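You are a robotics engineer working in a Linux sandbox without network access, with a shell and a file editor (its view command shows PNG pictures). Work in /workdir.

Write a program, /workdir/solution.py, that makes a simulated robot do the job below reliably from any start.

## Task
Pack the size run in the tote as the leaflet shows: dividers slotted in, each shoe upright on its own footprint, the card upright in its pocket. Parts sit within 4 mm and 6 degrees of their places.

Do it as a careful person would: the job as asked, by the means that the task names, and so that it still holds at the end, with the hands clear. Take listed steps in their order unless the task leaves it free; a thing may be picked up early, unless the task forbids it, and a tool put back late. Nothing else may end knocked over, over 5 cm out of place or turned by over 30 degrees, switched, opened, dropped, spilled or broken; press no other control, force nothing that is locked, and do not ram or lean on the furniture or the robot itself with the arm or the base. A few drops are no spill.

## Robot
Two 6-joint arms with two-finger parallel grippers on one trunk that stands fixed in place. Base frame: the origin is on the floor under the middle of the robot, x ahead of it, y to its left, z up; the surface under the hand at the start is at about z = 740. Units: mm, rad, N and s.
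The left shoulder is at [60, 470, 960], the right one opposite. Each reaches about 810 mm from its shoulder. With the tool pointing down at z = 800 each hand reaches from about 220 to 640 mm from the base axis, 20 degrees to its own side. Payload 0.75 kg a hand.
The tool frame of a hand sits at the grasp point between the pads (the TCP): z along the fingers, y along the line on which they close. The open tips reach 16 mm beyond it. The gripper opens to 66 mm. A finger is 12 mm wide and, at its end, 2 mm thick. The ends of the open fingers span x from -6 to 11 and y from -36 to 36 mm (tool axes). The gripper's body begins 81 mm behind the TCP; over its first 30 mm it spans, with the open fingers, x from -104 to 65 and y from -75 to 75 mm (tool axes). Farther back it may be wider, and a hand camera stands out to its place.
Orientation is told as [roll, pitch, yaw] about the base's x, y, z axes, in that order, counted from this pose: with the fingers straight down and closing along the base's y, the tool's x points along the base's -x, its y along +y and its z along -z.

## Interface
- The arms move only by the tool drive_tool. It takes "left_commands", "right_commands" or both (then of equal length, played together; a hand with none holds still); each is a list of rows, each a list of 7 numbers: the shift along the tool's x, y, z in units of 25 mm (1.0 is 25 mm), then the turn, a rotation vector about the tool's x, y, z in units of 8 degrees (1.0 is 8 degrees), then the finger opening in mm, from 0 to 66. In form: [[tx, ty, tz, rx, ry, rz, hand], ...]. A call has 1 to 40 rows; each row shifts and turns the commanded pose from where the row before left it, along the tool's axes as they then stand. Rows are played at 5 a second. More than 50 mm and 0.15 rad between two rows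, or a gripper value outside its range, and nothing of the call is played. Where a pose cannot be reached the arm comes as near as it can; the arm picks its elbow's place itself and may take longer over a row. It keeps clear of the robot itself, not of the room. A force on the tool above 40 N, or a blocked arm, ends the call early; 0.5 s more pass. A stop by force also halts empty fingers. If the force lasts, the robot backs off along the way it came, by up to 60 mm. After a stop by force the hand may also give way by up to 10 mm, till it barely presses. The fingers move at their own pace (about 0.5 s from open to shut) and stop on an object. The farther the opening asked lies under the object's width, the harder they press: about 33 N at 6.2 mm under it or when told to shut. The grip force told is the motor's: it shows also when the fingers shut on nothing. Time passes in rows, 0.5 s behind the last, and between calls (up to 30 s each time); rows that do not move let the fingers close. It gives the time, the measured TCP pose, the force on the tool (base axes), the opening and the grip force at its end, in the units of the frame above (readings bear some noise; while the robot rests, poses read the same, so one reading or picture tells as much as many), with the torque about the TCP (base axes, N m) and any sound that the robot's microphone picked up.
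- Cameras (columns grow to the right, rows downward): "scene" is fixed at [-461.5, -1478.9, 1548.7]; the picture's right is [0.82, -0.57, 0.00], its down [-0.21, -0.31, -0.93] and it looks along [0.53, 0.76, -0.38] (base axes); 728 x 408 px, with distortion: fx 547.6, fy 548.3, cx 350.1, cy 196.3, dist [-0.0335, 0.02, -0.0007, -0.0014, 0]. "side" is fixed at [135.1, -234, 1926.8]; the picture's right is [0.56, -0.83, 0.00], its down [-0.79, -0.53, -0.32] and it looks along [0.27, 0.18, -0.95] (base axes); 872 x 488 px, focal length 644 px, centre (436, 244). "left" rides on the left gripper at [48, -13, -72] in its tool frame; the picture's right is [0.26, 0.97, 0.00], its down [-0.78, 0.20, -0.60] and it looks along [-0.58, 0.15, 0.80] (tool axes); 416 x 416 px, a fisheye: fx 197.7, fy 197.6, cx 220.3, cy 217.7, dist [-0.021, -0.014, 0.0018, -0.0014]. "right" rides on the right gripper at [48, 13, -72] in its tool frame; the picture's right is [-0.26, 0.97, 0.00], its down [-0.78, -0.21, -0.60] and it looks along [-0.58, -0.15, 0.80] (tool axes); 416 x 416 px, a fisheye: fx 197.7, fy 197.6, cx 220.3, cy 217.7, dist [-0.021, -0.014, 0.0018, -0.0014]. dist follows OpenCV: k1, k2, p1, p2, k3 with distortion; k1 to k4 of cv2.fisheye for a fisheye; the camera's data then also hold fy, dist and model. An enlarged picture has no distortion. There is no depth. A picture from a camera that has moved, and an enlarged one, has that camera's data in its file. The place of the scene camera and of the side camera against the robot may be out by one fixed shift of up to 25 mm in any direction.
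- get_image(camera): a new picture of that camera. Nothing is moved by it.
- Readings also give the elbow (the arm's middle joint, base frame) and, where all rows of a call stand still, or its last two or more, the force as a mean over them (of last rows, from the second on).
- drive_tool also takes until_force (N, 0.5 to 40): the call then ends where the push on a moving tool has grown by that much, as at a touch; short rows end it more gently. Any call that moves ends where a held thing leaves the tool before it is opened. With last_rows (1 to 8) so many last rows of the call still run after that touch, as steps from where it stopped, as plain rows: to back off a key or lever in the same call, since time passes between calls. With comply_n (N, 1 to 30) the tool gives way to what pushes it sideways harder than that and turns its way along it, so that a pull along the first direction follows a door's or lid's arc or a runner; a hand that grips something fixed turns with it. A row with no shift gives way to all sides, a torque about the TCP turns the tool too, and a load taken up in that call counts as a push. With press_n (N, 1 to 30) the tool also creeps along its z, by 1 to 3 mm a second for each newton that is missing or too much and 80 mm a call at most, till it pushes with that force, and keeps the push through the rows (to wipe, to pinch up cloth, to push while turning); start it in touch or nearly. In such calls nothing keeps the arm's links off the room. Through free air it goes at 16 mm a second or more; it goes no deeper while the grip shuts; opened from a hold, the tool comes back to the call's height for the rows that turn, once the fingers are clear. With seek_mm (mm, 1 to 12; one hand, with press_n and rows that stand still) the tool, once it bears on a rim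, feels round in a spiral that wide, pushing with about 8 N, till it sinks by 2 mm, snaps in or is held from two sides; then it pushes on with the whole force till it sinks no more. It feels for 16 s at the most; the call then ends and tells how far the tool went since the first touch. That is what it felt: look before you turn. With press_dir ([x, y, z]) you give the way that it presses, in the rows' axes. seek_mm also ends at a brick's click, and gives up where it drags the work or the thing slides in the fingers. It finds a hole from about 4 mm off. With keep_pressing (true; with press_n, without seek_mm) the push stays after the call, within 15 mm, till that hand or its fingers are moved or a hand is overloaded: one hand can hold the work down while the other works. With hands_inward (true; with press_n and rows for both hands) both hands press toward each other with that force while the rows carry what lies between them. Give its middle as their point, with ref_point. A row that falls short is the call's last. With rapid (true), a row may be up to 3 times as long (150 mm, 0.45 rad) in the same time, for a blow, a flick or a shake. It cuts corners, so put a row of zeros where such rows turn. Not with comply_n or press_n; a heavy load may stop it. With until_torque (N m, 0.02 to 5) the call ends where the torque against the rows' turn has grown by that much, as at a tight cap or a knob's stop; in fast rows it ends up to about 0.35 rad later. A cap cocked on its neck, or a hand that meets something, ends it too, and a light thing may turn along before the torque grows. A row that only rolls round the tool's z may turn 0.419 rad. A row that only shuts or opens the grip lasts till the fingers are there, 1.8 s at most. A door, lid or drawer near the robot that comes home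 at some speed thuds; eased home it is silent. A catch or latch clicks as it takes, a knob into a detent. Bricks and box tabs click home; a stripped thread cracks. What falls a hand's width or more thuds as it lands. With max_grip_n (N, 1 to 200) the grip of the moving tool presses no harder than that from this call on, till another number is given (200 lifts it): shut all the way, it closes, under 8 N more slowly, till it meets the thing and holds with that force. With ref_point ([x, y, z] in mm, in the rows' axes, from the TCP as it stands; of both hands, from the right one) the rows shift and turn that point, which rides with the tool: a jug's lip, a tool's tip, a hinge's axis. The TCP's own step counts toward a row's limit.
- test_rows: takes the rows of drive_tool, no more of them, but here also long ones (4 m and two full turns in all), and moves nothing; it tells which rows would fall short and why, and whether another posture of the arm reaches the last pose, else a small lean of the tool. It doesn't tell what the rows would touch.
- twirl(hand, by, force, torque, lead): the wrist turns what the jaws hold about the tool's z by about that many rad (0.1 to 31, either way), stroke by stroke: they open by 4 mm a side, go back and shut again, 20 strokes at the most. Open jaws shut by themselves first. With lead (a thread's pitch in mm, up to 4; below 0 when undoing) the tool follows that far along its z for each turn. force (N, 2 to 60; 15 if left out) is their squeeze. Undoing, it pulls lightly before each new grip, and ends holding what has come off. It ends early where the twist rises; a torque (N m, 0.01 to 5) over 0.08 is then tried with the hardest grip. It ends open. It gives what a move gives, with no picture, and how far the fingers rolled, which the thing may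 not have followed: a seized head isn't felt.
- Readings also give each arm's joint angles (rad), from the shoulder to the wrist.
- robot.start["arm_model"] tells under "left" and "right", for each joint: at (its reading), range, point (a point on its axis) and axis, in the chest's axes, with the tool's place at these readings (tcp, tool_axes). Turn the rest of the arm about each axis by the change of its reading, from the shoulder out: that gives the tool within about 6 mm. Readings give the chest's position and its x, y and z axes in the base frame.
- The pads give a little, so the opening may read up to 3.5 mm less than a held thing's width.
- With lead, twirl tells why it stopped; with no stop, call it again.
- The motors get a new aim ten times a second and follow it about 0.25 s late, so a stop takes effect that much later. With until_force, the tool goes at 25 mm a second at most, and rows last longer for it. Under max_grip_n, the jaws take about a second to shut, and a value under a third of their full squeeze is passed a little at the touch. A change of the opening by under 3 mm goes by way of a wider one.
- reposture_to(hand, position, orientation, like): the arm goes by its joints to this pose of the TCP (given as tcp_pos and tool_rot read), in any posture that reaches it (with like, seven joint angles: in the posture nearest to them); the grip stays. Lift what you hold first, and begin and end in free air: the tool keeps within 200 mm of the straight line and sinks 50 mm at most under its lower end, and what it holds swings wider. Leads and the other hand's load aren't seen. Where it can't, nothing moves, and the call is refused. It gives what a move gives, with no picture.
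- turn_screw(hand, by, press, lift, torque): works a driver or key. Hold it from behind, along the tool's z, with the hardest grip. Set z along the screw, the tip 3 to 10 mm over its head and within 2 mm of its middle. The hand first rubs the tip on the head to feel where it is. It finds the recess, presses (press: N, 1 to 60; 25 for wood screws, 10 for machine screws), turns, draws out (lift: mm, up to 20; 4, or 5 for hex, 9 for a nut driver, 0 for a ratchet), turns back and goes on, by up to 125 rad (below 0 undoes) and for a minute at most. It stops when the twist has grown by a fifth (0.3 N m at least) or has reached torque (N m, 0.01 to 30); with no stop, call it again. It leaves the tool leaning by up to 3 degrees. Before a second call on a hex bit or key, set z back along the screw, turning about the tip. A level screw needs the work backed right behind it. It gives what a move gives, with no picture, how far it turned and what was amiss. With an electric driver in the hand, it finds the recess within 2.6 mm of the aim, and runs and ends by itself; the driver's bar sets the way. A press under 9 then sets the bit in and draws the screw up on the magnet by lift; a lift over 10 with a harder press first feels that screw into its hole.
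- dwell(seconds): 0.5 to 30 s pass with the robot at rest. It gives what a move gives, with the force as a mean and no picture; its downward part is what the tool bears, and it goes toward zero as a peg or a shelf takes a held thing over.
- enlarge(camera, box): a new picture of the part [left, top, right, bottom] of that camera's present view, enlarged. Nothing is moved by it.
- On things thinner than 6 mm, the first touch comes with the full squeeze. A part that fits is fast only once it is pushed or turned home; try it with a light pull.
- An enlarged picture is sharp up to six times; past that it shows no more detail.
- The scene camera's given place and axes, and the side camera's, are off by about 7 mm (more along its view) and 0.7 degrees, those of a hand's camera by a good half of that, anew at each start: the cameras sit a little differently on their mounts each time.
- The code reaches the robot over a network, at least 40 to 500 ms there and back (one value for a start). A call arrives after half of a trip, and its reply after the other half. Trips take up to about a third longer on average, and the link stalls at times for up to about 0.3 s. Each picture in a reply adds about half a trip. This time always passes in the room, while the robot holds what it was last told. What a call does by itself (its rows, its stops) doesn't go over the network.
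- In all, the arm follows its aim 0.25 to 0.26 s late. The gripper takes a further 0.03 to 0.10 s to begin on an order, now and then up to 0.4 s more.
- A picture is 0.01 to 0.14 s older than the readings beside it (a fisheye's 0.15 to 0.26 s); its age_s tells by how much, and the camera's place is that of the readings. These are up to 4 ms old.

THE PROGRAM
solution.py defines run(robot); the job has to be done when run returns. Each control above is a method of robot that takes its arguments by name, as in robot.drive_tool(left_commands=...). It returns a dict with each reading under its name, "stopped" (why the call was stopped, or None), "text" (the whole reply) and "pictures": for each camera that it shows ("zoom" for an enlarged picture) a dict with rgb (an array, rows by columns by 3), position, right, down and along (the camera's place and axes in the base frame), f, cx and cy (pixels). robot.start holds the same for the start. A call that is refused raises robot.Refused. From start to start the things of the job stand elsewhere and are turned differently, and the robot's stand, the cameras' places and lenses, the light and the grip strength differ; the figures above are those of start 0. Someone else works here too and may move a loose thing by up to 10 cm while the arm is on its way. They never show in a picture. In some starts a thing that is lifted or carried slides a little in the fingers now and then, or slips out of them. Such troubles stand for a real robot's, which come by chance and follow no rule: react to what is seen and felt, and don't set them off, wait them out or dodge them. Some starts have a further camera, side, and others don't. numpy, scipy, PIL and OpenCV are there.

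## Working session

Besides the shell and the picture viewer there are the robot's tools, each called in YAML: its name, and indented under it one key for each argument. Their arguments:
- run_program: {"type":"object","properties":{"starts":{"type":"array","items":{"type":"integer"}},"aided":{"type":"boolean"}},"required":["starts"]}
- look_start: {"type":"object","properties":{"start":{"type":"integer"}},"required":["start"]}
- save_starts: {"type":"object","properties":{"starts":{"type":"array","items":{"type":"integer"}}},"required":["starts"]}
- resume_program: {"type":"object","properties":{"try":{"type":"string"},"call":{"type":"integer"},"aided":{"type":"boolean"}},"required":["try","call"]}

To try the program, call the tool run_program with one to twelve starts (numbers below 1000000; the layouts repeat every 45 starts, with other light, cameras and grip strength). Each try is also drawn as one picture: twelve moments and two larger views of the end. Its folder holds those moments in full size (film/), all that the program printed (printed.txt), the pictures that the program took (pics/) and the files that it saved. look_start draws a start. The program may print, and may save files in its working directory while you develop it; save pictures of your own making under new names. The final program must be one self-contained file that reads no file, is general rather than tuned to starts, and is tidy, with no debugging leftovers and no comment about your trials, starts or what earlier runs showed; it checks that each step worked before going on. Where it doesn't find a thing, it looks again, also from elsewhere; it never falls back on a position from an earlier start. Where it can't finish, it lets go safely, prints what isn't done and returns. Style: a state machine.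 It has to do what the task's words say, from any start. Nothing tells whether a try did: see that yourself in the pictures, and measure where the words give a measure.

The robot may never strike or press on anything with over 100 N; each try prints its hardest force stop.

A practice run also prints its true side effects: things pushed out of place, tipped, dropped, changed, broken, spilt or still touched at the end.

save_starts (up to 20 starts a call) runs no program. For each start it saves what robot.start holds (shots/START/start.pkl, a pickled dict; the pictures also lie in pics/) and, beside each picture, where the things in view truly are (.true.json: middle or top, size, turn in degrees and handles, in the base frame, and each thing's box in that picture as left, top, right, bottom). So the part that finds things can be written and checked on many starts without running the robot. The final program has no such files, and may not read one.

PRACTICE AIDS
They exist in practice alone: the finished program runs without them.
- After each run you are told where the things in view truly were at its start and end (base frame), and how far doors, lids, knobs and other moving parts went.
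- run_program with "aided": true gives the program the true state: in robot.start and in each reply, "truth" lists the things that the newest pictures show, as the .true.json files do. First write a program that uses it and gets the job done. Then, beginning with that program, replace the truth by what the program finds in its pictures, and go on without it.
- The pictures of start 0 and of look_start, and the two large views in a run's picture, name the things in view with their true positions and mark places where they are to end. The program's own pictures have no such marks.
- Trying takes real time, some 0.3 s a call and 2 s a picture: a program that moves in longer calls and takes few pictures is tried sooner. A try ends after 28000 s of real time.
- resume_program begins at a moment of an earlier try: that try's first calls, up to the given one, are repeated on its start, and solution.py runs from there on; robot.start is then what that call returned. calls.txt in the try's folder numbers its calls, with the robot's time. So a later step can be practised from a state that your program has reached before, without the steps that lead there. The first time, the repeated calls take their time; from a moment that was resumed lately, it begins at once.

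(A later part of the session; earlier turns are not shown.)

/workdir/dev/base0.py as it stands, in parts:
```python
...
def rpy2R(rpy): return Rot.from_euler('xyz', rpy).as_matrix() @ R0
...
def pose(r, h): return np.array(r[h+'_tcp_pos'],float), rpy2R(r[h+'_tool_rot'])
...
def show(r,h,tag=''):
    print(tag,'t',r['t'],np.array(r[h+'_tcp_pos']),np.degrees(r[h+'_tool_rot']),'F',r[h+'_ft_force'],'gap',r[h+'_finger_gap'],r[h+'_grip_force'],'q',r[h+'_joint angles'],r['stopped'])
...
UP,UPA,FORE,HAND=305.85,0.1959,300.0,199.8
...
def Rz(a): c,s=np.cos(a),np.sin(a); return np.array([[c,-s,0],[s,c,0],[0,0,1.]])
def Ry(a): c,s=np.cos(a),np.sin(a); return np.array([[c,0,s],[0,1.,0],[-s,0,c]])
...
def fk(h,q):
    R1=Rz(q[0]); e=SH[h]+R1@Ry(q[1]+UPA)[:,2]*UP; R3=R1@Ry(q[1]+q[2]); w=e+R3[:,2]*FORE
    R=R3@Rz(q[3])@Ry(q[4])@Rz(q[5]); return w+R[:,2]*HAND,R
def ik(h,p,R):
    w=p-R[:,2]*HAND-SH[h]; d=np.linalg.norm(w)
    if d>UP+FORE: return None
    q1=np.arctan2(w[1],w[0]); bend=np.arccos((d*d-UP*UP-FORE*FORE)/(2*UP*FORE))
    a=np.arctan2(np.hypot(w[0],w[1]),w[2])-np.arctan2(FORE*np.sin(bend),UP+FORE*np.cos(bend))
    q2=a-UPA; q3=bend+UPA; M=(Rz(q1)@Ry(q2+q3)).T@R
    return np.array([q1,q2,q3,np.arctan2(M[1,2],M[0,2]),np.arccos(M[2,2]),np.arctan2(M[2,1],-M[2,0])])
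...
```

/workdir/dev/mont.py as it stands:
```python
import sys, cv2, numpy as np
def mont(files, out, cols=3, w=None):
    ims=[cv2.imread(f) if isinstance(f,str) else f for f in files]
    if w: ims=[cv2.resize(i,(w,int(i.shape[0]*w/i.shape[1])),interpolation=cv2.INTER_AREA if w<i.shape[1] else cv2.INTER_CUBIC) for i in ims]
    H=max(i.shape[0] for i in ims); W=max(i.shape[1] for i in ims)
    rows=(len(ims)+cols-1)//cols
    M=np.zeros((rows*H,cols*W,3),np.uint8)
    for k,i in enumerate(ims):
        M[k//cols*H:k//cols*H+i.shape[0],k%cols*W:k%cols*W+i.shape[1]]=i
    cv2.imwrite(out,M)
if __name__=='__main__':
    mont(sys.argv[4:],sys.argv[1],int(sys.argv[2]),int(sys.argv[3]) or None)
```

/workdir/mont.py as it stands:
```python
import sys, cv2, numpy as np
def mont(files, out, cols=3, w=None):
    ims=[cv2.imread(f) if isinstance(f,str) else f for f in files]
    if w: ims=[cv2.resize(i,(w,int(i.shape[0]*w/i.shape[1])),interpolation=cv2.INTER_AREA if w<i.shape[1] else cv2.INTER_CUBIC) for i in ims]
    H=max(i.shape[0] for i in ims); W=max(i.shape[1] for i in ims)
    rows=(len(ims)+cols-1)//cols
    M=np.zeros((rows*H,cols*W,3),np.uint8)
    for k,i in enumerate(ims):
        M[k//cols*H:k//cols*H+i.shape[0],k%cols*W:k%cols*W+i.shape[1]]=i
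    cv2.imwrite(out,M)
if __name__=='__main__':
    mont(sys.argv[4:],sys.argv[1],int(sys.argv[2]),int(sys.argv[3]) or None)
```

```bash
cd /workdir && cat dev/src/40_vision.py dev/dbg.py dev/base0.py
```

```text
# ---------------------------------------------------------------- pictures

# Per material: its tint, and how much each part of the tint varies.
TINTS, TINT_SPREADS = np.hsplit(np.float32([
    [0.52, 0.22, 1.00, 0.16, 0.10, 0.12],
    [0.19, -1.15, 1.00, 0.10, 0.28, 0.12],
    [-0.65, -0.30, 0.96, 0.22, 0.12, 0.12],
    [1.10, -0.08, 1.00, 0.22, 0.12, 0.12],
    [0.35, -0.44, 0.90, 0.08, 0.11, 0.12],
    [-0.08, 0.14, 0.92, 0.05, 0.06, 0.09],
    [0.14, 0.07, 1.05, 0.05, 0.05, 0.07],
    [0.00, 0.00, 0.68, 0.12, 0.12, 0.08],
    [0.03, -0.03, 1.04, 0.045, 0.055, 0.09],
    [0.12, -0.17, 0.98, 0.06, 0.07, 0.10]]), 2)


def tint(rgb):
    """log(R/G), log(B/G) and, with a small weight, the log of the brightness."""
    logs = np.log(np.maximum(rgb, 0) + 6)
    return np.stack([logs[..., 0] - logs[..., 1], logs[..., 2] - logs[..., 1], 0.2 * logs.max(-1)], -1)


def grey_balance(rgb):
    """Channel gains that make the palest parts of a picture neutral."""
    pixels = cv2.GaussianBlur(rgb.astype(np.float32), (0, 0), 1.5).reshape(-1, 3)
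    pixels = pixels[pixels.max(1) < 250]
    pale = np.median(pixels[pixels.min(1) >= np.percentile(pixels.min(1), 92)], 0) + 1
    return pale[1] / pale * np.float32([1.02, 1, 0.98])


class View:
    """A picture, its lens and the pose of its camera."""

    def __init__(self, picture, pose, gains):
        self.pose = pose
        self.f = picture["f"]
        self.focal = np.array([self.f, picture.get("fy", self.f)])
        self.centre = np.array([picture["cx"], picture["cy"]])
        self.fisheye = picture["dist"] if picture.get("model") == "fisheye" else None
        self.rgb = picture["rgb"].astype(np.float32) * np.float32(gains)
        self.size = np.array(self.rgb.shape[1::-1])
        self.covers = []

    def shares(self):
        """Per pixel, how likely each material is."""
        tints = tint(cv2.GaussianBlur(self.rgb, (0, 0), 0.7))
        distance = (((tints[:, :, None] - TINTS) / TINT_SPREADS) ** 2).sum(-1)
        odds = (1 + distance / 12) ** -7.5 / TINT_SPREADS.prod(1) ** 0.5
        return odds / odds.sum(-1, keepdims=True)

    def pixels(self, rays):
        """Where rays, given in the camera's axes, meet the picture."""
        if self.fisheye is None:
            scale = 1 / np.maximum(rays[..., 2], 1e-6)
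        else:
            across = np.hypot(rays[..., 0], rays[..., 1]) + 1e-9
            angle = np.minimum(np.arctan2(across, rays[..., 2]), 1.3)
            scale = angle * np.polyval(np.r_[self.fisheye[::-1], 1], angle ** 2) / across
        return rays[..., :2] * scale[..., None] * self.focal + self.centre

    def shows(self, rays):
        pixels = self.pixels(rays)
        inside = ((pixels > 1) & (pixels < self.size - 2)).all(-1)
        return inside & (unit(rays)[..., 2] > np.cos(61 * DEG))

    def share(self, rays, materials):
        """How surely the picture has these materials along these rays."""
        pixels = np.clip(np.rint(self.pixels(rays)), 0, self.size - 1).astype(int)
        return self.shares[pixels[..., 1], pixels[..., 0], materials]

    def colours(self, rays):
        pixels = np.clip(self.pixels(rays), -1, 9999).astype(np.float32)
        return cv2.remap(self.rgb, pixels[..., 0], pixels[..., 1], cv2.INTER_CUBIC)

    def local(self, body):
        return apply(inverse(self.pose) @ body.pose, body.mesh.points)

    def cast(self, rays, bodies):
        """Per unit ray: the distance, the material and the index of the first body met."""
        depth = np.full(len(rays), np.inf)
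        material, owner = np.full(len(rays), ANY), np.full(len(rays), -1)
        for index, body in enumerate(bodies):
            points = self.local(body)
            middle = unit(unit(points).mean(0))
            width = (unit(points) @ middle).min()
            near = np.flatnonzero(rays @ middle >= (width if width > 0 else -1))
            a, b, c = points[body.mesh.faces.T]
            normals = np.cross(b - a, c - a)
            height = (normals * a).sum(1)
            front = np.flatnonzero(height < -1e-9)
            if not len(near) or not len(front):
                continue
            inside = np.ones((len(near), len(front)), bool)
            for p, q in ((a, b), (b, c), (c, a)):
                inside &= rays[near] @ np.cross(p[front], q[front]).T <= 0
            ray, face = np.nonzero(inside)
            ray, face = near[ray], front[face]
            far = height[face] / (rays[ray] * normals[face]).sum(1)
            order = np.argsort(-far)
            order = order[far[order] < depth[ray[order]]]
            ray = ray[order]
            depth[ray], material[ray], owner[ray] = far[order], body.mesh.materials[face[order]], index
        return depth, material, owner

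    def outline(self, body, others):
        """Points on the visible borders between the body's materials and what lies beside them.

        Returns the points and the directions across the border, in the camera's axes, and the
        materials behind and ahead of it; the one behind is the more distinctive.
        """
        mesh, points = body.mesh, self.local(body)
        a, b, c = points[mesh.faces.T]
        front = (np.cross(b - a, c - a) * a).sum(1) < 0
        one, two = mesh.sides.T
        painted = front[one] & (mesh.materials[one] != mesh.materials[two])
        start, end = points[mesh.edges[(front[one] != front[two]) | painted].T]
        counts = np.ceil(np.linalg.norm(unit(start) - unit(end), axis=1) * self.f / 4).astype(int)
        edge = np.repeat(np.arange(len(counts)), counts)
        part = ((np.arange(len(edge)) - (np.cumsum(counts) - counts)[edge] + 0.5) / counts[edge])[:, None]
        start, end = start[edge], end[edge]
        first = (1 - part) / np.linalg.norm(start, axis=1, keepdims=True)
        second = part / np.linalg.norm(end, axis=1, keepdims=True)
        points, across = (first * start + second * end) / (first + second), unit(np.cross(start, end))
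        keep = self.shows(points)
        points, across = points[keep], across[keep]

        probes = unit(points)[:, None] + across[:, None] * np.array([-2.5, -0.3, 0.3, 2.5])[:, None] / self.f
        bodies = [body] + [other for other in others if other is not body]
        depth, material, owner = (x.reshape(-1, 4) for x in self.cast(unit(probes.reshape(-1, 3)), bodies))
        distance = np.linalg.norm(points, axis=1)
        keep = (material[:, 0] == material[:, 1]) & (material[:, 2] == material[:, 3])
        keep &= (material[:, 1] != material[:, 2]) & (owner[:, 1:3] == 0).any(1)
        keep &= depth[:, 1:3].max(1) > distance - 1
        keep &= ((owner[:, 1:3] == 0) | (depth[:, 1:3] > distance[:, None] - 1)).all(1)
        keep &= self.shows(probes).all(1) & (material[:, 1:3].min(1) < BEIGE)
        covered = self.cast(unit(probes[:, ::3].reshape(-1, 3)), self.covers)[0].reshape(-1, 2).min(1)
        keep &= covered > distance
        flip = np.where(material[:, 1] < material[:, 2], 1, -1)[:, None]
        return points[keep], (across * flip)[keep], material[keep, 1:3].min(1), material[keep, 1:3].max(1)

    def find_borders(self, points, across, behind, ahead, reach):
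        """How far along across, in pixels, one material gives way to the other, and whether it does."""
        steps = np.arange(-reach - 2.75, reach + 3, 0.5)
        tints = tint(self.colours(unit(points)[:, None] + across[:, None] * steps[:, None] / self.f))
        total = np.pad(np.cumsum(tints, 1), ((0, 0), (1, 0), (0, 0)))
        before, after = (total[:, 6:-6] - total[:, :-12]) / 6, (total[:, 12:] - total[:, 6:-6]) / 6
        base = TINTS[np.minimum(ahead, BEIGE)][:, None]
        contrast = np.linalg.norm(TINTS[behind][:, None] - base, axis=-1)
        direction = unit(TINTS[behind][:, None] - base)
        along = ((before - base) * direction).sum(-1)
        astray = np.linalg.norm(before - base - along[..., None] * direction, axis=-1)
        drop = ((before - after) * direction).sum(-1) / contrast * np.clip(along / contrast / 0.4, 0, 1)
        drop /= 1 + (astray / (0.13 + 0.2 * np.abs(along))) ** 4
        places = steps[5:-6] + 0.25
        best = (np.tanh(drop) * (1 - 0.3 * (places / reach) ** 2)).argmax(1)
        offset, found = places[best], drop[np.arange(len(best)), best] > 0.22

        steps = np.arange(-4, 4.1, 0.5)
        rays = unit(points)[:, None] + across[:, None] * (offset[:, None] + steps)[..., None] / self.f
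        colours = self.colours(rays)
        change = unit(colours[:, 12:15].mean(1) - colours[:, 2:5].mean(1))
        slope = np.maximum(((colours[:, 2:] - colours[:, :-2]) * change[:, None]).sum(-1), 1e-3)
        centre = np.zeros(len(best))
        for width in (1.6, 1.2, 1.2):
            weight = slope ** 2 * np.exp(-0.5 * ((steps[1:-1] - centre[:, None]) / width) ** 2)
            centre = weight @ steps[1:-1] / weight.sum(1)
        return offset + centre, found & self.shows(rays).all(1)


class Fit:
    """Moves a rigid group of bodies till their borders lie on those in the views.

    The pose is that of the first body. sigma tells how well it is known beforehand, along the
    axes of pivot; reaches are the search widths in pixels of a hand camera, pass by pass.
    """

    def __init__(self, views, group, others, sigma, reaches=(8, 4, 2, 1.5), pivot=None):
        self.pivot = group[0].pose if pivot is None else pivot
        self.vector, self.prior = np.zeros(6), np.diag(1 / sigma ** 2)
        others = [other for other in others if not any(other is body for body in group)]
        for reach in reaches:
            copies = [Body(body.mesh, self.motion @ body.pose) for body in group]
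            self.expected = 0
            marks = [self.measure(view, body, copies + others, reach) for view in views for body in copies]
            self.solve(*(np.concatenate(column) for column in zip(*marks)))
        self.pose = self.motion @ group[0].pose
        self.quality = self.matched / max(self.expected, 1)
        self.sigma = np.sqrt(np.diag(np.linalg.inv(self.information + self.prior)))

    @property
    def motion(self):
        return self.pivot @ from_vector(self.vector) @ inverse(self.pivot)

    def measure(self, view, body, scene, reach):
        """Border points in the pivot's frame, each with the plane on which it was seen."""
        points, across, behind, ahead = view.outline(body, scene)
        self.expected += len(points)
        reach = np.ceil(reach * max(1.0, view.f / 200))
        if len(points):
            offset, found = view.find_borders(points, across, behind, ahead, reach)
            points, across = points[found], (across - unit(points) * offset[:, None] / view.f)[found]
        normals = across @ view.pose[:3, :3].T * view.f / np.linalg.norm(points, axis=1, keepdims=True)
        points = apply(inverse(self.motion @ self.pivot) @ view.pose, points)
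        return (points, normals, normals @ view.pose[:3, 3], np.full(len(points), reach),
                np.full(len(points), max(1.0, view.f / 200) ** 0.5))

    def solve(self, points, normals, heights, reach, noise):
        crowding = 1 + len(points) / 60
        for softness in (1.0, 0.5, 0.35, 0.25, 0.25, 0.25):
            pose = self.pivot @ from_vector(self.vector)
            miss = (apply(pose, points) * normals).sum(1) - heights
            slope = np.c_[normals @ self.pivot[:3, :3], np.cross(points, normals @ pose[:3, :3])]
            weight = 1 / (1 + (miss / (softness * reach)) ** 2) ** 2 / (0.3 * noise) ** 2 / crowding
            self.information = slope.T @ (slope * weight[:, None])
            pull = slope.T @ (miss * weight) + self.prior @ self.vector
            self.vector = self.vector - np.linalg.solve(self.information + self.prior, pull)
        self.matched = int((np.abs(miss) < 1.2 * noise).sum())
        self.closeness = np.exp(-0.5 * (miss / (0.5 * noise)) ** 2).sum() / max(self.expected, 1)


import sys,glob,pickle,time,os
sys.path.insert(0,'/workdir/dev')
for _f in sorted(glob.glob('/workdir/dev/src/*.py')): exec(compile(open(_f).read(),_f,'exec'))
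from mont import mont
np.set_printoptions(precision=2,suppress=True,linewidth=200)
PAL=np.array([[255,120,190],[255,220,0],[0,200,90],[255,0,0],[140,80,20],[70,90,200],[255,200,255],[0,0,0],[255,255,255],[170,160,130],[90,90,90]],np.uint8)
def picpose(p): return frame(Rotation.from_matrix(np.array([p['right'],p['down'],p['along']]).T).as_matrix(),p['position'])
def overlay(view,bodies,others=(),k=2,reach=2,gamma=.8):
    im=cv2.resize((255*np.clip(view.rgb[...,::-1]/255,0,1)**gamma).astype(np.uint8),None,fx=k,fy=k,interpolation=cv2.INTER_CUBIC)
    for b in bodies:
        P,A,M,M2=view.outline(b,list(bodies)+[o for o in others if not any(o is x for x in bodies)])
        if not len(P): continue
        off,found=view.find_borders(P,A,M,M2,reach*max(1,round(view.f/200)))
        for uv,o,f in zip(view.pixels(P),off,found):
            cv2.circle(im,tuple(np.rint(((uv+.5)*k-.5)*16).astype(int)),18,(0,0,255) if not f else (0,255,0) if abs(o)<.8*max(1,view.f/200)**.5 else (255,255,0),-1,cv2.LINE_AA,4)
    return im
def labels(view,k=2): return cv2.resize(PAL[view.shares.argmax(2)][...,::-1],None,fx=k,fy=k,interpolation=cv2.INTER_NEAREST)
def floor_gains(pic,pose,tote):
    v=View(pic,pose,[1,1,1]); P,A,M,M2=v.outline(tote,[]); off,found=v.find_borders(P,A,M,M2,3); k=found&(M<4)
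    t=np.median(tint(v.colours((unit(P)+A*4/v.f)[None])[0])[k],0); d=np.exp((TINTS[BLUE]-t)*1.06); return np.array([d[0],1,d[1]])
import numpy as np, cv2, pickle, time, os
from scipy.spatial.transform import Rotation as Rot
np.set_printoptions(precision=2, suppress=True, linewidth=200)
R0 = np.diag([-1.,1.,-1.])
def rpy2R(rpy): return Rot.from_euler('xyz', rpy).as_matrix() @ R0
def R2rpy(R): return Rot.from_matrix(R @ R0.T).as_euler('xyz')
def pose(r, h): return np.array(r[h+'_tcp_pos'],float), rpy2R(r[h+'_tool_rot'])
def rows_to(p0,R_0,p1,R_1,grip,step=30.,astep=0.12,settle=0):
    rv = Rot.from_matrix(R_0.T@R_1).as_rotvec()
    n = int(max(1,np.ceil(np.linalg.norm(p1-p0)/step),np.ceil(np.linalg.norm(rv)/astep)))
    rows=[]; R=R_0
    for i in range(n):
        rows.append([*(R.T@(p1-p0)/n/25), *(np.degrees(rv/n)/8), grip])
        R=R@Rot.from_rotvec(rv/n).as_matrix()
    return [[float(x) for x in r] for r in rows]+[[0,0,0,0,0,0,grip]]*settle
def show(r,h,tag=''):
    print(tag,'t',r['t'],np.array(r[h+'_tcp_pos']),np.degrees(r[h+'_tool_rot']),'F',r[h+'_ft_force'],'gap',r[h+'_finger_gap'],r[h+'_grip_force'],'q',r[h+'_joint angles'],r['stopped'])
def proj(p, X):
    X=np.atleast_2d(X); d=(X-p['position'])@np.array([p['right'],p['down'],p['along']]).T
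    return np.c_[d[:,0]/d[:,2]*p['f']+p['cx'], d[:,1]/d[:,2]*p.get('fy',p['f'])+p['cy']]
UP,UPA,FORE,HAND=305.85,0.1959,300.0,199.8
SH={'left':np.array([60.,470,960]),'right':np.array([60.,-470,960])}
def Rz(a): c,s=np.cos(a),np.sin(a); return np.array([[c,-s,0],[s,c,0],[0,0,1.]])
def Ry(a): c,s=np.cos(a),np.sin(a); return np.array([[c,0,s],[0,1.,0],[-s,0,c]])
def Rx(a): c,s=np.cos(a),np.sin(a); return np.array([[1.,0,0],[0,c,-s],[0,s,c]])
def fk(h,q):
    R1=Rz(q[0]); e=SH[h]+R1@Ry(q[1]+UPA)[:,2]*UP; R3=R1@Ry(q[1]+q[2]); w=e+R3[:,2]*FORE
    R=R3@Rz(q[3])@Ry(q[4])@Rz(q[5]); return w+R[:,2]*HAND,R
def ik(h,p,R):
    w=p-R[:,2]*HAND-SH[h]; d=np.linalg.norm(w)
    if d>UP+FORE: return None
    q1=np.arctan2(w[1],w[0]); bend=np.arccos((d*d-UP*UP-FORE*FORE)/(2*UP*FORE))
    a=np.arctan2(np.hypot(w[0],w[1]),w[2])-np.arctan2(FORE*np.sin(bend),UP+FORE*np.cos(bend))
    q2=a-UPA; q3=bend+UPA; M=(Rz(q1)@Ry(q2+q3)).T@R
    return np.array([q1,q2,q3,np.arctan2(M[1,2],M[0,2]),np.arccos(M[2,2]),np.arctan2(M[2,1],-M[2,0])])
def qread(r,h):
    q=np.array(r[h+'_joint angles'])[[0,1,3,4,5,6]]
    return q*[-1,1,1,-1,1,-1] if h=='left' else q
```

View /workdir/start0/pics/000_side.png

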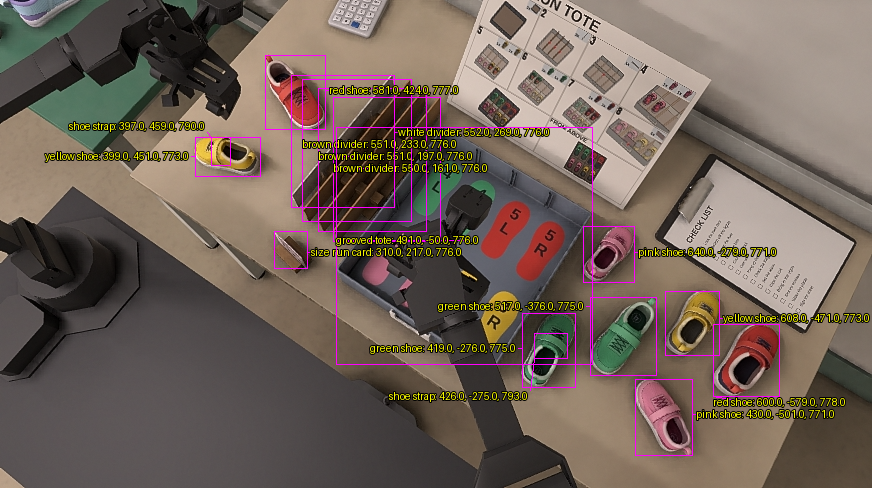

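View /workdir/start0/pics/000_scene.png

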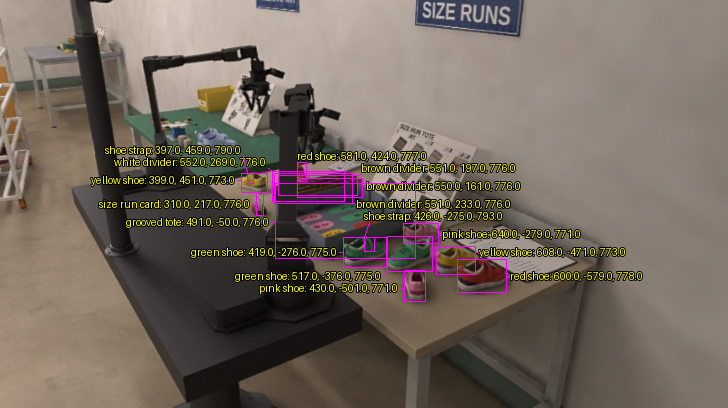

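```bash
cd /workdir && cat dev/armfit.py | head -60; cat solution.py | tail -50; python3 - <<'E'
import pickle
d=pickle.load(open('tmp/fitb14.pkl','rb'))
print(type(d),len(d)); x=d[0] if isinstance(d,list) else d
print({k:(type(v),) for k,v in x.items()})
s=pickle.load(open('shots/0/start.pkl','rb'))
print(s.keys()); print({k:v for k,v in s['pictures']['left'].items() if k!='rgb'})
E
```

```text
import sys; sys.path.insert(0,'dev')
from ba0 import *
def grav(h,q):
    R1=Rz(q[0]); u=(R1@Ry(q[1]+UPA))[:,2]; R3=R1@Ry(q[1]+q[2]); f=R3[:,2]; R4=R3@Rz(q[3]); R=R4@Ry(q[4])@Rz(q[5]); t=R[:,2]; g=[0,0,-1]
    hand=t-0.2*R[:,0]
    return np.array([0,np.cross(u+.55*f+.12*hand,g)@R1[:,1],np.cross(f+.22*hand,g)@R1[:,1],np.cross(hand,g)@f,np.cross(hand,g)@R4[:,1],np.cross(-R[:,0],g)@t])
for s in (14,4,5):
  D=pickle.load(open(f'tmp/fitb{s}.pkl','rb'))
  for h in ('right','left'):
    O=[o for o in D['out'] if o['cam']==h and o['tag']=='rand']
    Q=np.array([ik(h,*pose(o['r'],h)) for o in O]); Qc=np.array([ik(h,*o['cmd']) for o in O]); Qr=np.array([qread(o['r'],h) for o in O])
    G=np.array([grav(h,q) for q in Q])
    mp=np.mean([pose(o['r'],h)[1].T@(o['pic']['position']-pose(o['r'],h)[0]) for o in O],0); mR=Rot.from_matrix([pose(o['r'],h)[1].T@o['fit']['R0'] for o in O]).mean().as_matrix()
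    print(s,h,'mount',mp,'ik-read',np.degrees(np.std(Q-Qr,0)),'read-cmd',np.degrees(np.mean(Qr-Qc,0)),np.degrees(np.std(Qr-Qc,0)))
    DQ=np.sign(np.diff(Q,axis=0,prepend=Q[:1]))
    def res(x):
        out=[]
        for o,q,g,dq in zip(O,Q,G,DQ):
            p,R=fk(h,q+np.radians(x[:6]+x[12:18]*g+x[18:24]*np.tanh(g/.05)+x[27:33]*dq))
            out.append(np.r_[p+R@(mp+x[6:9])+x[24:27]-o['fit']['c']-x[33]*.01*(o['fit']['c']-D['C']),np.degrees(Rot.from_matrix(R@mR@Rot.from_rotvec(np.radians(x[9:12])).as_matrix()@o['fit']['R'].T).as_rotvec())*4])
        return np.ravel(out)
    for name,idx in [('off',np.r_[0:12]),('+comp',np.r_[0:18]),('+lash',np.r_[0:24]),('+base',np.r_[0:27,33]),('+dir',np.r_[0:34])]:
        def f(y):
            x=np.zeros(34);x[idx]=y;return np.r_[res(x),y*.1]
        r=least_squares(f,np.zeros(len(idx)),max_nfev=8);e=r.fun[:-len(idx)].reshape(-1,6).std(0)/[1,1,1,4,4,4]
        x=np.zeros(34);x[idx]=r.x
        print('  ',name,e, x[:12] if name=='off' else '')
    print('   off',x[:6],'mount',x[6:12],'\n   comp',x[12:18],'lash',x[18:24],'\n   base',x[24:27],'dir',x[27:33],'scale',x[33])
np.set_printoptions(precision=2, suppress=True, linewidth=200)
R0 = np.diag([-1.,1.,-1.])
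def rpy2R(rpy): return Rot.from_euler('xyz', rpy).as_matrix() @ R0
def R2rpy(R): return Rot.from_matrix(R @ R0.T).as_euler('xyz')
def pose(r, h): return np.array(r[h+'_tcp_pos'],float), rpy2R(r[h+'_tool_rot'])
def rows_to(p0,R_0,p1,R_1,grip,step=30.,astep=0.12,settle=0):
    rv = Rot.from_matrix(R_0.T@R_1).as_rotvec()
    n = int(max(1,np.ceil(np.linalg.norm(p1-p0)/step),np.ceil(np.linalg.norm(rv)/astep)))
    rows=[]; R=R_0
    for i in range(n):
        rows.append([*(R.T@(p1-p0)/n/25), *(np.degrees(rv/n)/8), grip])
        R=R@Rot.from_rotvec(rv/n).as_matrix()
    return [[float(x) for x in r] for r in rows]+[[0,0,0,0,0,0,grip]]*settle
def show(r,h,tag=''):
    print(tag,'t',r['t'],np.array(r[h+'_tcp_pos']),np.degrees(r[h+'_tool_rot']),'F',r[h+'_ft_force'],'gap',r[h+'_finger_gap'],r[h+'_grip_force'],'q',r[h+'_joint angles'],r['stopped'])
def proj(p, X):
    X=np.atleast_2d(X); d=(X-p['position'])@np.array([p['right'],p['down'],p['along']]).T
    return np.c_[d[:,0]/d[:,2]*p['f']+p['cx'], d[:,1]/d[:,2]*p.get('fy',p['f'])+p['cy']]
UP,UPA,FORE,HAND=305.85,0.1959,300.0,199.8
SH={'left':np.array([60.,470,960]),'right':np.array([60.,-470,960])}
def Rz(a): c,s=np.cos(a),np.sin(a); return np.array([[c,-s,0],[s,c,0],[0,0,1.]])
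def Ry(a): c,s=np.cos(a),np.sin(a); return np.array([[c,0,s],[0,1.,0],[-s,0,c]])
def Rx(a): c,s=np.cos(a),np.sin(a); return np.array([[1.,0,0],[0,c,-s],[0,s,c]])
def fk(h,q):
    R1=Rz(q[0]); e=SH[h]+R1@Ry(q[1]+UPA)[:,2]*UP; R3=R1@Ry(q[1]+q[2]); w=e+R3[:,2]*FORE
    R=R3@Rz(q[3])@Ry(q[4])@Rz(q[5]); return w+R[:,2]*HAND,R
def ik(h,p,R):
    w=p-R[:,2]*HAND-SH[h]; d=np.linalg.norm(w)
    if d>UP+FORE: return None
    q1=np.arctan2(w[1],w[0]); bend=np.arccos((d*d-UP*UP-FORE*FORE)/(2*UP*FORE))
    a=np.arctan2(np.hypot(w[0],w[1]),w[2])-np.arctan2(FORE*np.sin(bend),UP+FORE*np.cos(bend))
    q2=a-UPA; q3=bend+UPA; M=(Rz(q1)@Ry(q2+q3)).T@R
    return np.array([q1,q2,q3,np.arctan2(M[1,2],M[0,2]),np.arccos(M[2,2]),np.arctan2(M[2,1],-M[2,0])])
def qread(r,h):
    q=np.array(r[h+'_joint angles'])[[0,1,3,4,5,6]]
    return q*[-1,1,1,-1,1,-1] if h=='left' else q
def run(robot):
    out=[]; h='left'
    robot.reposture_to(hand='right',position=[150,-800,1150],orientation=[0,0,-1.3])
    p=robot.start['pictures']['side']
    P=np.array([470,-110,1050.]); z=P-SH[h]; z[2]=0; z/=np.linalg.norm(z)
    for k,x in enumerate([np.array([0,0,-1.]),np.cross(z,[0,0,1.]),np.array([0,0,1.])+.15*np.cross(z,[0,0,1.])]):
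        x=x/np.linalg.norm(x); R=np.array([x,np.cross(z,x),z]).T
        robot.reposture_to(hand=h,position=list(P),orientation=list(R2rpy(R)))
        for g in (66,0):
            r=robot.drive_tool(left_commands=[[0,0,0,0,0,0,g]]*5)
            for back,s in ((40,45),(130,125)):
                u,v=proj(p,P-back*z)[0]
                out.append(dict(k=k,g=g,s=s,r=r,pic=robot.enlarge(camera='side',box=[int(u-s),int(v-s),int(u+s),int(v+s)])['pictures']['zoom']))
    pickle.dump(out,open('data.pkl','wb'))
<class 'dict'> 3
{'C': (<class 'numpy.ndarray'>,), 'T': (<class 'list'>,), 'out': (<class 'list'>,)}
dict_keys(['stopped', 'text', 't', 'left_tcp_pos', 'left_tool_rot', 'left_ft_force', 'left_torque', 'left_finger_gap', 'left_grip_force', 'left_joint angles', 'left_elbow', 'right_tcp_pos', 'right_tool_rot', 'right_ft_force', 'right_torque', 'right_finger_gap', 'right_grip_force', 'right_joint angles', 'right_elbow', 'chest position', 'chest axes', 'pictures', 'arm_model'])
{'position': array([ 332.6,  328.2, 1164.7]), 'right': array([-0.2539,  0.9672,  0.0083]), 'down': array([0.7848, 0.2011, 0.5862]), 'along': array([ 0.5653,  0.1553, -0.8101]), 'f': 197.7, 'cx': 220.3, 'cy': 217.7, 'fy': 197.6, 'dist': array([-0.021 , -0.014 ,  0.0018, -0.0014]), 'model': 'fisheye', 'age_s': 0.195}
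```

```bash
cd /workdir && cat > dev/sag.py <<'E'
import sys; sys.path.insert(0,'dev')
from base0 import *
def feats(q):
    R1=Rz(q[0]); u=(R1@Ry(q[1]+UPA))[:,2]; R3=R1@Ry(q[1]+q[2]); f=R3[:,2]; R4=R3@Rz(q[3]); R=R4@Ry(q[4])@Rz(q[5]); t=R[:,2]; x=R[:,0]; g=[0,0,-1]
    m=lambda v,a:np.cross(v,g)@a
    return [[1e-9],[m(v,R1[:,1]) for v in (u,f,t)],[m(v,R1[:,1]) for v in (f,t)],[m(v,f) for v in (t,x)],[m(v,R4[:,1]) for v in (t,x)],[m(x,t)]]
for s in (14,4,5):
  D=pickle.load(open(f'tmp/fitb{s}.pkl','rb'))
  for h in ('right','left'):
    O=[o for o in D['out'] if o['cam']==h and o['tag']=='rand']
    Q=np.array([ik(h,*pose(o['r'],h)) for o in O]); Qc=np.array([ik(h,*o['cmd']) for o in O])
    DQ=np.sign(np.diff(Q,axis=0,prepend=Q[:1])); print(s,h,len(O))
    for j in range(6):
        A=np.c_[[feats(q)[j] for q in Q],DQ[:,j],np.ones(len(Q))][1:]; b=np.degrees(Q-Qc)[1:,j]
        x=np.linalg.lstsq(A,b,rcond=1e-6)[0]; print('  ',j,x,round((A@x-b).std(),3))
E
python3 dev/sag.py; cat runs/006_start14/calls.txt | head -20; ls runs/006_start14
```

```text
14 right 36
   0 [-0.   -0.11 -0.  ] 0.095
   1 [ 0.94 -0.21  0.38 -0.65  0.69] 0.222
   2 [ 0.44  0.18 -0.39 -0.03] 0.235
   3 [ 0.73 -0.05 -0.1  -0.09] 0.142
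   4 [ 0.08 -0.04 -0.22 -0.  ] 0.204
   5 [-0.09 -0.14 -0.05] 0.161
14 left 36
   0 [-0.   -0.01 -0.01] 0.13
   1 [ 0.9   0.8  -0.09 -0.79 -0.14] 0.359
   2 [ 1.27  0.49 -0.39 -0.89] 0.381
   3 [ 0.48 -0.03 -0.16  0.06] 0.144
   4 [-0.02 -0.05 -0.18  0.05] 0.221
   5 [-0.38 -0.18 -0.02] 0.208
4 right 36
   0 [-0.   -0.1  -0.01] 0.089
   1 [ 1.05  2.54  0.23 -0.81 -2.04] 0.192
   2 [ 0.55 -0.35 -0.27 -0.05] 0.255
   3 [ 0.62  0.06 -0.11  0.04] 0.143
   4 [ 0.29  0.12 -0.13 -0.01] 0.192
   5 [-0.21 -0.19 -0.05] 0.158
4 left 36
   0 [ 0.   -0.03  0.03] 0.106
   1 [ 1.19  2.17  1.15 -0.7  -2.01] 0.27
   2 [-0.98 -0.58 -0.37  1.52] 0.259
   3 [ 0.48 -0.11 -0.17  0.03] 0.184
   4 [ 0.56  0.18 -0.2   0.03] 0.218
   5 [-0.15 -0.27  0.02] 0.216
5 right 36
   0 [ 0.   -0.09  0.  ] 0.109
   1 [ 0.9  -1.88  0.18 -0.7   2.34] 0.218
   2 [ 2.59  0.4  -0.36 -2.  ] 0.307
   3 [ 0.32 -0.03 -0.16 -0.02] 0.109
   4 [ 0.31 -0.1  -0.17 -0.11] 0.214
   5 [-0.09 -0.14 -0.02] 0.179
5 left 36
   0 [ 0.   -0.03  0.01] 0.109
   1 [ 0.83  1.18  0.55 -0.73 -0.7 ] 0.196
   2 [-0.42  0.35 -0.48  0.75] 0.206
   3 [ 0.22 -0.03 -0.18 -0.01] 0.147
   4 [ 0.39 -0.19 -0.06 -0.11] 0.201
   5 [-0.1  -0.16  0.02] 0.191
1 3.4 s reposture_to
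2 6.9 s reposture_to
3 7.2 s enlarge
4 7.6 s enlarge
5 8.1 s enlarge
6 8.5 s enlarge
7 8.9 s enlarge
8 9.3 s enlarge
9 9.7 s enlarge
10 10.1 s enlarge
11 10.5 s enlarge
12 10.9 s enlarge
13 14.3 s reposture_to
14 16.0 s reposture_to
15 17.8 s dwell
16 18.1 s get_image
17 20.6 s reposture_to
18 22.3 s dwell
19 22.6 s get_image
20 24.3 s reposture_to
calls.txt
data.pkl
film
film.png
pics
printed.txt
solution.py
```

```bash
cd /workdir && cat dev/base0.py > solution.py && cat >> solution.py <<'E'

def row(a,b,g=66):
    (p0,R_0),(p1,R_1)=a,b
    return [float(x) for x in [*(R_0.T@(p1-p0)/25),*np.degrees(Rot.from_matrix(R_0.T@R_1).as_rotvec())/8,g]]
def run(robot):
    out=[]
    H=('left','right')
    for k,(x,y,z,pitch) in enumerate([(420,300,900,0),(640,200,900,-.35)]):
        aim={}
        for h,s in zip(H,(1,-1)):
            robot.reposture_to(hand=h,position=[x,s*y,z],orientation=[0,pitch,0]); aim[h]=ik(h,np.array([x,s*y,z]),rpy2R([0,pitch,0]))
        w=np.radians([.15,.7,.4,.25,.25,.25])
        for step in [4]+[.25]*6+[0]*2+[-.25]*16+[0,0]+[2.5,-2.5,2.5,-2.5,.5,.5,.5,.5,.5,.5,-6,-.1,-.1,-.1,-.1,6,0,0]:
            rows={}
            for h in H:
                q=aim[h]+step*w; rows[h+'_commands']=[row(fk(h,aim[h]),fk(h,q))]; aim[h]=q
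            r=robot.drive_tool(**rows)
            out.append(dict(k=k,aim=dict(aim),r=r))
    print(r['text'])
    pickle.dump(out,open('data.pkl','wb'))
E
```

```text
(no output)
```

run_program:
  starts: [11,3]
  aided: true

```text
start 11: the program crashed; ended at 94 s after 87 calls; force stops 0; side effects: none; picture: runs/008_start11/film.png
truly, at the start (base frame, mm): brown divider middle [614.0, 173.0, 776.0], turned 1.0 degrees; brown divider middle [614.0, 209.0, 776.0], turned 1.0 degrees; brown divider middle [613.0, 245.0, 776.0], turned 1.0 degrees; white divider middle [612.0, 281.0, 776.0], turned 1.0 degrees; pink shoe middle [452.0, -389.0, 771.0], turned -76.0 degrees; pink shoe middle [657.0, -286.0, 771.0], turned -99.0 degrees; yellow shoe middle [479.0, 443.0, 773.0], turned -1.0 degrees; yellow shoe middle [652.0, -521.0, 773.0], turned 118.0 degrees; green shoe middle [443.0, -289.0, 775.0], turned -93.0 degrees; green shoe middle [635.0, -386.0, 775.0], turned 99.0 degrees; red shoe middle [455.0, -567.0, 778.0], turned 147.0 degrees; red shoe middle [631.0, 474.0, 777.0], turned 114.0 degrees; size run card middle [374.0, 203.0, 776.0], turned -102.0 degrees; card stand middle [372.0, 204.0, 751.0], turned -102.0 degrees; grooved tote middle [541.0, -50.0, 776.0], turned -90.0 degrees; shoe strap middle [451.0, -290.0, 793.0], turned to -0.0 degrees (shut 0.0, open 110.0)
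truly, at the end (base frame, mm): brown divider middle [614.0, 173.0, 776.0], turned 1.0 degrees; brown divider middle [614.0, 209.0, 776.0], turned 1.0 degrees; brown divider middle [613.0, 245.0, 776.0], turned 1.0 degrees; white divider middle [612.0, 281.0, 776.0], turned 1.0 degrees; pink shoe middle [452.0, -389.0, 771.0], turned -76.0 degrees; pink shoe middle [657.0, -286.0, 771.0], turned -99.0 degrees; yellow shoe middle [479.0, 443.0, 773.0], turned -1.0 degrees; yellow shoe middle [652.0, -521.0, 773.0], turned 118.0 degrees; green shoe middle [443.0, -289.0, 775.0], turned -93.0 degrees; green shoe middle [635.0, -386.0, 775.0], turned 99.0 degrees; red shoe middle [455.0, -567.0, 778.0], turned 147.0 degrees; red shoe middle [631.0, 474.0, 777.0], turned 114.0 degrees; size run card middle [374.0, 203.0, 776.0], turned -102.0 degrees; divider stand middle [613.0, 227.0, 752.0], turned -89.0 degrees; shoe strap middle [664.0, -287.0, 786.0], turned to -0.0 degrees (shut 0.0, open 110.0); grooved tote middle [541.0, -50.0, 776.0], turned -90.0 degrees
truly, parts that move: shoe strap turns from 0 (shut) to 110 (open) degrees: -0 at the start, -0 to -0 on the way, -0 at the end; shoe strap turns from 0 (shut) to 110 (open) degrees: -0 at the start, -0 to -0 on the way, -0 at the end; shoe strap turns from 0 (shut) to 110 (open) degrees: -0 at the start, -0 to -0 on the way, -0 at the end; shoe strap turns from 0 (shut) to 110 (open) degrees: -0 at the start, -0 to -0 on the way, -0 at the end; shoe strap turns from 0 (shut) to 110 (open) degrees: -0 at the start, -0 to -0 on the way, -0 at the end
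Traceback (most recent call last):
  File "solution.py", line 55, in run
    r=robot.drive_tool(**rows)
Refused: row 1 steps farther than a row can; nothing moved

start 3: the program crashed; ended at 94 s after 87 calls; force stops 0; side effects: none; picture: runs/008_start3/film.png
truly, at the start (base frame, mm): brown divider middle [569.0, 266.0, 776.0], turned 2.0 degrees; brown divider middle [568.0, 302.0, 776.0], turned 2.0 degrees; brown divider middle [567.0, 338.0, 776.0], turned 2.0 degrees; white divider middle [566.0, 374.0, 776.0], turned 2.0 degrees; pink shoe middle [369.0, -285.0, 771.0], turned -100.0 degrees; pink shoe middle [582.0, -173.0, 771.0], turned -85.0 degrees; yellow shoe middle [507.0, 519.0, 773.0], turned 4.0 degrees; yellow shoe middle [607.0, -426.0, 773.0], turned -66.0 degrees; green shoe middle [371.0, -186.0, 775.0], turned -92.0 degrees; green shoe middle [561.0, -270.0, 775.0], turned 95.0 degrees; red shoe middle [426.0, -485.0, 778.0], turned -133.0 degrees; red shoe middle [658.0, 532.0, 777.0], turned 66.0 degrees; size run card middle [344.0, 329.0, 776.0], turned -103.0 degrees; shoe strap middle [379.0, -186.0, 793.0], turned to -0.0 degrees (shut 0.0, open 110.0); grooved tote middle [492.0, 50.0, 776.0], turned -90.0 degrees; shoe strap middle [376.0, -286.0, 786.0], turned to -0.0 degrees (shut 0.0, open 110.0)
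truly, at the end (base frame, mm): brown divider middle [569.0, 266.0, 776.0], turned 2.0 degrees; brown divider middle [568.0, 302.0, 776.0], turned 2.0 degrees; brown divider middle [567.0, 338.0, 776.0], turned 2.0 degrees; white divider middle [566.0, 374.0, 776.0], turned 2.0 degrees; pink shoe middle [369.0, -285.0, 771.0], turned -100.0 degrees; pink shoe middle [582.0, -173.0, 771.0], turned -85.0 degrees; yellow shoe middle [507.0, 519.0, 773.0], turned 4.0 degrees; yellow shoe middle [607.0, -426.0, 773.0], turned -66.0 degrees; green shoe middle [371.0, -186.0, 775.0], turned -92.0 degrees; green shoe middle [561.0, -270.0, 775.0], turned 95.0 degrees; red shoe middle [426.0, -485.0, 778.0], turned -133.0 degrees; red shoe middle [658.0, 532.0, 777.0], turned 66.0 degrees; size run card middle [344.0, 329.0, 776.0], turned -103.0 degrees; shoe strap middle [589.0, -172.0, 786.0], turned to -0.0 degrees (shut 0.0, open 110.0); shoe strap middle [553.0, -270.0, 793.0], turned to -0.0 degrees (shut 0.0, open 110.0); divider stand middle [568.0, 320.0, 752.0], turned -88.0 degrees
truly, parts that move: shoe strap turns from 0 (shut) to 110 (open) degrees: -0 at the start, -0 to -0 on the way, -0 at the end; shoe strap turns from 0 (shut) to 110 (open) degrees: -0 at the start, -0 to -0 on the way, -0 at the end; shoe strap turns from 0 (shut) to 110 (open) degrees: -0 at the start, -0 to -0 on the way, -0 at the end; shoe strap turns from 0 (shut) to 110 (open) degrees: -0 at the start, -0 to -0 on the way, -0 at the end; shoe strap turns from 0 (shut) to 110 (open) degrees: -0 at the start, -0 to -0 on the way, -0 at the end
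Traceback (most recent call last):
  File "solution.py", line 55, in run
    r=robot.drive_tool(**rows)
Refused: row 1 steps farther than a row can; nothing moved
```

```bash
cd /workdir && cat dev/base0.py > solution.py && cat >> solution.py <<'E'

def row(a,b,g=66):
    (p0,R_0),(p1,R_1)=a,b
    return [float(x) for x in [*(R_0.T@(p1-p0)/25),*np.degrees(Rot.from_matrix(R_0.T@R_1).as_rotvec())/8,g]]
def run(robot):
    out=[]
    H=('left','right')
    for k,(x,y,z,pitch) in enumerate([(420,300,900,0),(640,200,900,-.35)]):
        aim={}
        for h,s in zip(H,(1,-1)):
            robot.reposture_to(hand=h,position=[x,s*y,z],orientation=[0,pitch,0]); aim[h]=ik(h,np.array([x,s*y,z]),rpy2R([0,pitch,0]))
        w=np.radians([.15,.7,.4,.25,.25,.25])
        for step in [4]+[.25]*6+[0]*2+[-.25]*16+[0,0]+[2.5,-2.5,2.5,-2.5,.5,.5,.5,.5,.5,.5,-6,-.1,-.1,-.1,-.1,6,0,0]:
            rows={}
            for h in H:
                q=np.linspace(aim[h],aim[h]+step*w,3); rows[h+'_commands']=[row(fk(h,a),fk(h,b)) for a,b in zip(q,q[1:])]; aim[h]=q[-1]
            r=robot.drive_tool(**rows)
            out.append(dict(k=k,aim=dict(aim),r=r))
    print(r['text'])
    Z=[]
    for h,s in zip(H,(1,-1)):
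        robot.reposture_to(hand=h,position=[420,-50+s*160,950],orientation=[0,0,-s*.6]); robot.dwell(seconds=1)
        f=robot.get_image(camera=h)['pictures'][h]
        for b in ([60,60,360,360],[120,100,280,260],[170,120,250,200],[200,150,240,190],[100,150,300,230]):
            Z.append((h,b,f,robot.enlarge(camera=h,box=b)['pictures']['zoom']))
    pickle.dump((out,Z),open('data.pkl','wb'))
    h='left'
    robot.reposture_to(hand=h,position=[400,340,800],orientation=[0,0,0])
    show(robot.drive_tool(left_commands=[[0,0,0,0,0,0,0]]*3),h,'shut')
    for i in range(2):
        show(robot.drive_tool(left_commands=[[0,0,-1,0,0,0,0]]*2),h,'up 50')
        show(robot.drive_tool(left_commands=[[0,0,1,0,0,0,0]]*2),h,'down 50')
    r=robot.drive_tool(left_commands=[[0,0,.2,0,0,0,0]]*12,until_force=8); show(r,h,'touch'); print(r['text'])
    show(robot.dwell(seconds=1),h,'dwell')
    show(robot.drive_tool(left_commands=[[0,0,0,0,0,0,0]]*2),h,'zero')
    show(robot.drive_tool(left_commands=[[0,0,-1,0,0,0,0]]*4),h,'up 100')
    show(robot.drive_tool(left_commands=[[0,0,1,0,0,0,0]]*2),h,'down 50')
    for i in range(16):
        r=robot.drive_tool(left_commands=[[0,0,.2,0,0,0,0]]); show(r,h,'down 5')
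        if r['stopped']: print(r['text']); break
    show(robot.drive_tool(left_commands=[[0,0,-1,0,0,0,0]]*4),h,'up 100')
E
```

```text
(no output)
```

run_program:
  starts: [11]
  aided: true

```text
start 11: the program ran to its end; ended at 165 s after 136 calls; force stops 1, the hardest at 41 N; side effects: none; picture: runs/009_start11/film.png
truly, at the start (base frame, mm): brown divider middle [614.0, 173.0, 776.0], turned 1.0 degrees; brown divider middle [614.0, 209.0, 776.0], turned 1.0 degrees; brown divider middle [613.0, 245.0, 776.0], turned 1.0 degrees; white divider middle [612.0, 281.0, 776.0], turned 1.0 degrees; pink shoe middle [452.0, -389.0, 771.0], turned -76.0 degrees; pink shoe middle [657.0, -286.0, 771.0], turned -99.0 degrees; yellow shoe middle [479.0, 443.0, 773.0], turned -1.0 degrees; yellow shoe middle [652.0, -521.0, 773.0], turned 118.0 degrees; green shoe middle [443.0, -289.0, 775.0], turned -93.0 degrees; green shoe middle [635.0, -386.0, 775.0], turned 99.0 degrees; red shoe middle [455.0, -567.0, 778.0], turned 147.0 degrees; red shoe middle [631.0, 474.0, 777.0], turned 114.0 degrees; size run card middle [374.0, 203.0, 776.0], turned -102.0 degrees; card stand middle [372.0, 204.0, 751.0], turned -102.0 degrees; grooved tote middle [541.0, -50.0, 776.0], turned -90.0 degrees; shoe strap middle [451.0, -290.0, 793.0], turned to -0.0 degrees (shut 0.0, open 110.0)
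truly, at the end (base frame, mm): brown divider middle [614.0, 173.0, 776.0], turned 1.0 degrees; brown divider middle [614.0, 209.0, 776.0], turned 1.0 degrees; brown divider middle [613.0, 245.0, 776.0], turned 1.0 degrees; white divider middle [612.0, 281.0, 776.0], turned 1.0 degrees; pink shoe middle [452.0, -389.0, 771.0], turned -76.0 degrees; pink shoe middle [657.0, -286.0, 771.0], turned -99.0 degrees; yellow shoe middle [479.0, 443.0, 773.0], turned -1.0 degrees; yellow shoe middle [652.0, -521.0, 773.0], turned 118.0 degrees; green shoe middle [443.0, -289.0, 775.0], turned -93.0 degrees; green shoe middle [635.0, -386.0, 775.0], turned 99.0 degrees; red shoe middle [455.0, -567.0, 778.0], turned 147.0 degrees; red shoe middle [631.0, 474.0, 777.0], turned 114.0 degrees; size run card middle [374.0, 203.0, 776.0], turned -102.0 degrees; shoe strap middle [478.0, 450.0, 790.0], turned to -0.0 degrees (shut 0.0, open 110.0); card stand middle [372.0, 204.0, 751.0], turned -102.0 degrees; shoe strap middle [451.0, -290.0, 793.0], turned to -0.0 degrees (shut 0.0, open 110.0)
truly, parts that move: shoe strap turns from 0 (shut) to 110 (open) degrees: -0 at the start, -0 to -0 on the way, -0 at the end; shoe strap turns from 0 (shut) to 110 (open) degrees: -0 at the start, -0 to -0 on the way, -0 at the end; shoe strap turns from 0 (shut) to 110 (open) degrees: -0 at the start, -0 to -0 on the way, -0 at the end; shoe strap turns from 0 (shut) to 110 (open) degrees: -0 at the start, -0 to -0 on the way, -0 at the end; shoe strap turns from 0 (shut) to 110 (open) degrees: -0 at the start, -0 to -0 on the way, -0 at the end; shoe strap turns from 0 (shut) to 110 (open) degrees: -0 at the start, -0 to -0 on the way, -0 at the end
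9 339.  779.4] [-0.29 -0.23  0.11] F [0.9, -0.7, 2.9] gap 0.0 25.6 q [0.363, 0.414, 0.0, 2.037, 0.005, 0.686, 0.36] None
down 5 t 156.2 [403.2 338.9 774.9] [-0.29 -0.23  0.11] F [1.5, -0.3, 3.0] gap 0.0 25.7 q [0.363, 0.428, 0.0, 2.037, 0.005, 0.674, 0.36] None
down 5 t 157.2 [403.1 338.8 769.1] [-0.29 -0.23  0.11] F [0.7, -0.3, 2.1] gap 0.0 25.7 q [0.363, 0.443, 0.0, 2.039, 0.005, 0.658, 0.36] None
down 5 t 158.2 [402.5 339.5 764.7] [-0.23 -0.23  0.11] F [0.9, -0.1, 2.9] gap 0.0 25.6 q [0.363, 0.452, 0.0, 2.042, 0.005, 0.644, 0.36] None
down 5 t 159.2 [402.3 339.3 760. ] [-0.29 -0.23  0.11] F [1.0, 0.5, 3.0] gap 0.0 26.0 q [0.363, 0.466, 0.0, 2.042, 0.005, 0.63, 0.36] None
down 5 t 160.3 [401.8 339.6 755.2] [-0.23 -0.11  0.11] F [-2.1, 1.3, 9.3] gap 0.0 25.4 q [0.363, 0.478, 0.0, 2.042, 0.005, 0.62, 0.36] None
down 5 t 161.4 [401.9 339.6 755.1] [-0.23 -0.11  0.11] F [-6.1, 2.1, 21.6] gap 0.0 25.4 q [0.363, 0.478, 0.0, 2.042, 0.005, 0.618, 0.36] None
down 5 t 162.4 [402.1 339.7 754.9] [-0.23 -0.23  0.11] F [-13.7, 4.9, 35.6] gap 0.0 26.2 q [0.363, 0.478, 0.0, 2.044, 0.005, 0.616, 0.36] None
down 5 t 163.3 [403.6 338.3 755.8] [-0.63 -0.4   0.29] F [-0.5, 0.5, -0.3] gap 0.0 0.1 q [0.363, 0.478, 0.0, 2.042, 0.01, 0.613, 0.358] stopped in row 1 (left hand): the force on the tool passed its limit at 41 N (the readings are from after the stop); the commanded pose is now the measured one
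t: 163.3
left_tcp_pos: [403.6, 338.3, 755.8]
left_tool_rot: [-0.011, -0.007, 0.005]
left_ft_force: [-0.5, 0.5, -0.3]
left_torque: [-0.15, -0.12, 0.06]
left_finger_gap: 0.0
left_grip_force: 0.1
left_joint angles: [0.363, 0.478, 0.0, 2.042, 0.01, 0.613, 0.358]
left_elbow: [241.4, 401.3, 1196.6]
right_tcp_pos: [418.5, -212.0, 937.3]
right_tool_rot: [-0.002, 0.03, 0.595]
right_ft_force: [-0.3, 0.2, 0.1]
right_torque: [0.03, -0.05, 0.03]
right_finger_gap: 65.9
right_grip_force: 0.1
right_joint angles: [0.625, 0.354, 0.0, 1.499, -0.002, 1.319, 0.03]
right_elbow: [192.1, -375.9, 1222.5]
left joints allow a turn about the tool's z of: [3.316, -2.618]
chest position: [0.0, -0.0, 960.0]
chest axes: [[1.0, -0.0001, 0.0], [0.0001, 1.0, 0.0], [0.0, 0.0, 1.0]]
stops so far: 1, the hardest at 41 N
stopped in row 1 (left hand): the force on the tool passed its limit at 41 N (the readings are from after the stop); the commanded pose is now the measured one
up 100 t 165.0 [396.7 340.9 847.4] [-0.11  0.92  0.11] F [0.1, -0.8, -3.9] gap 0.0 0.0 q [0.361, 0.246, 0.0, 2.009, 0.009, 0.902, 0.356] None
```

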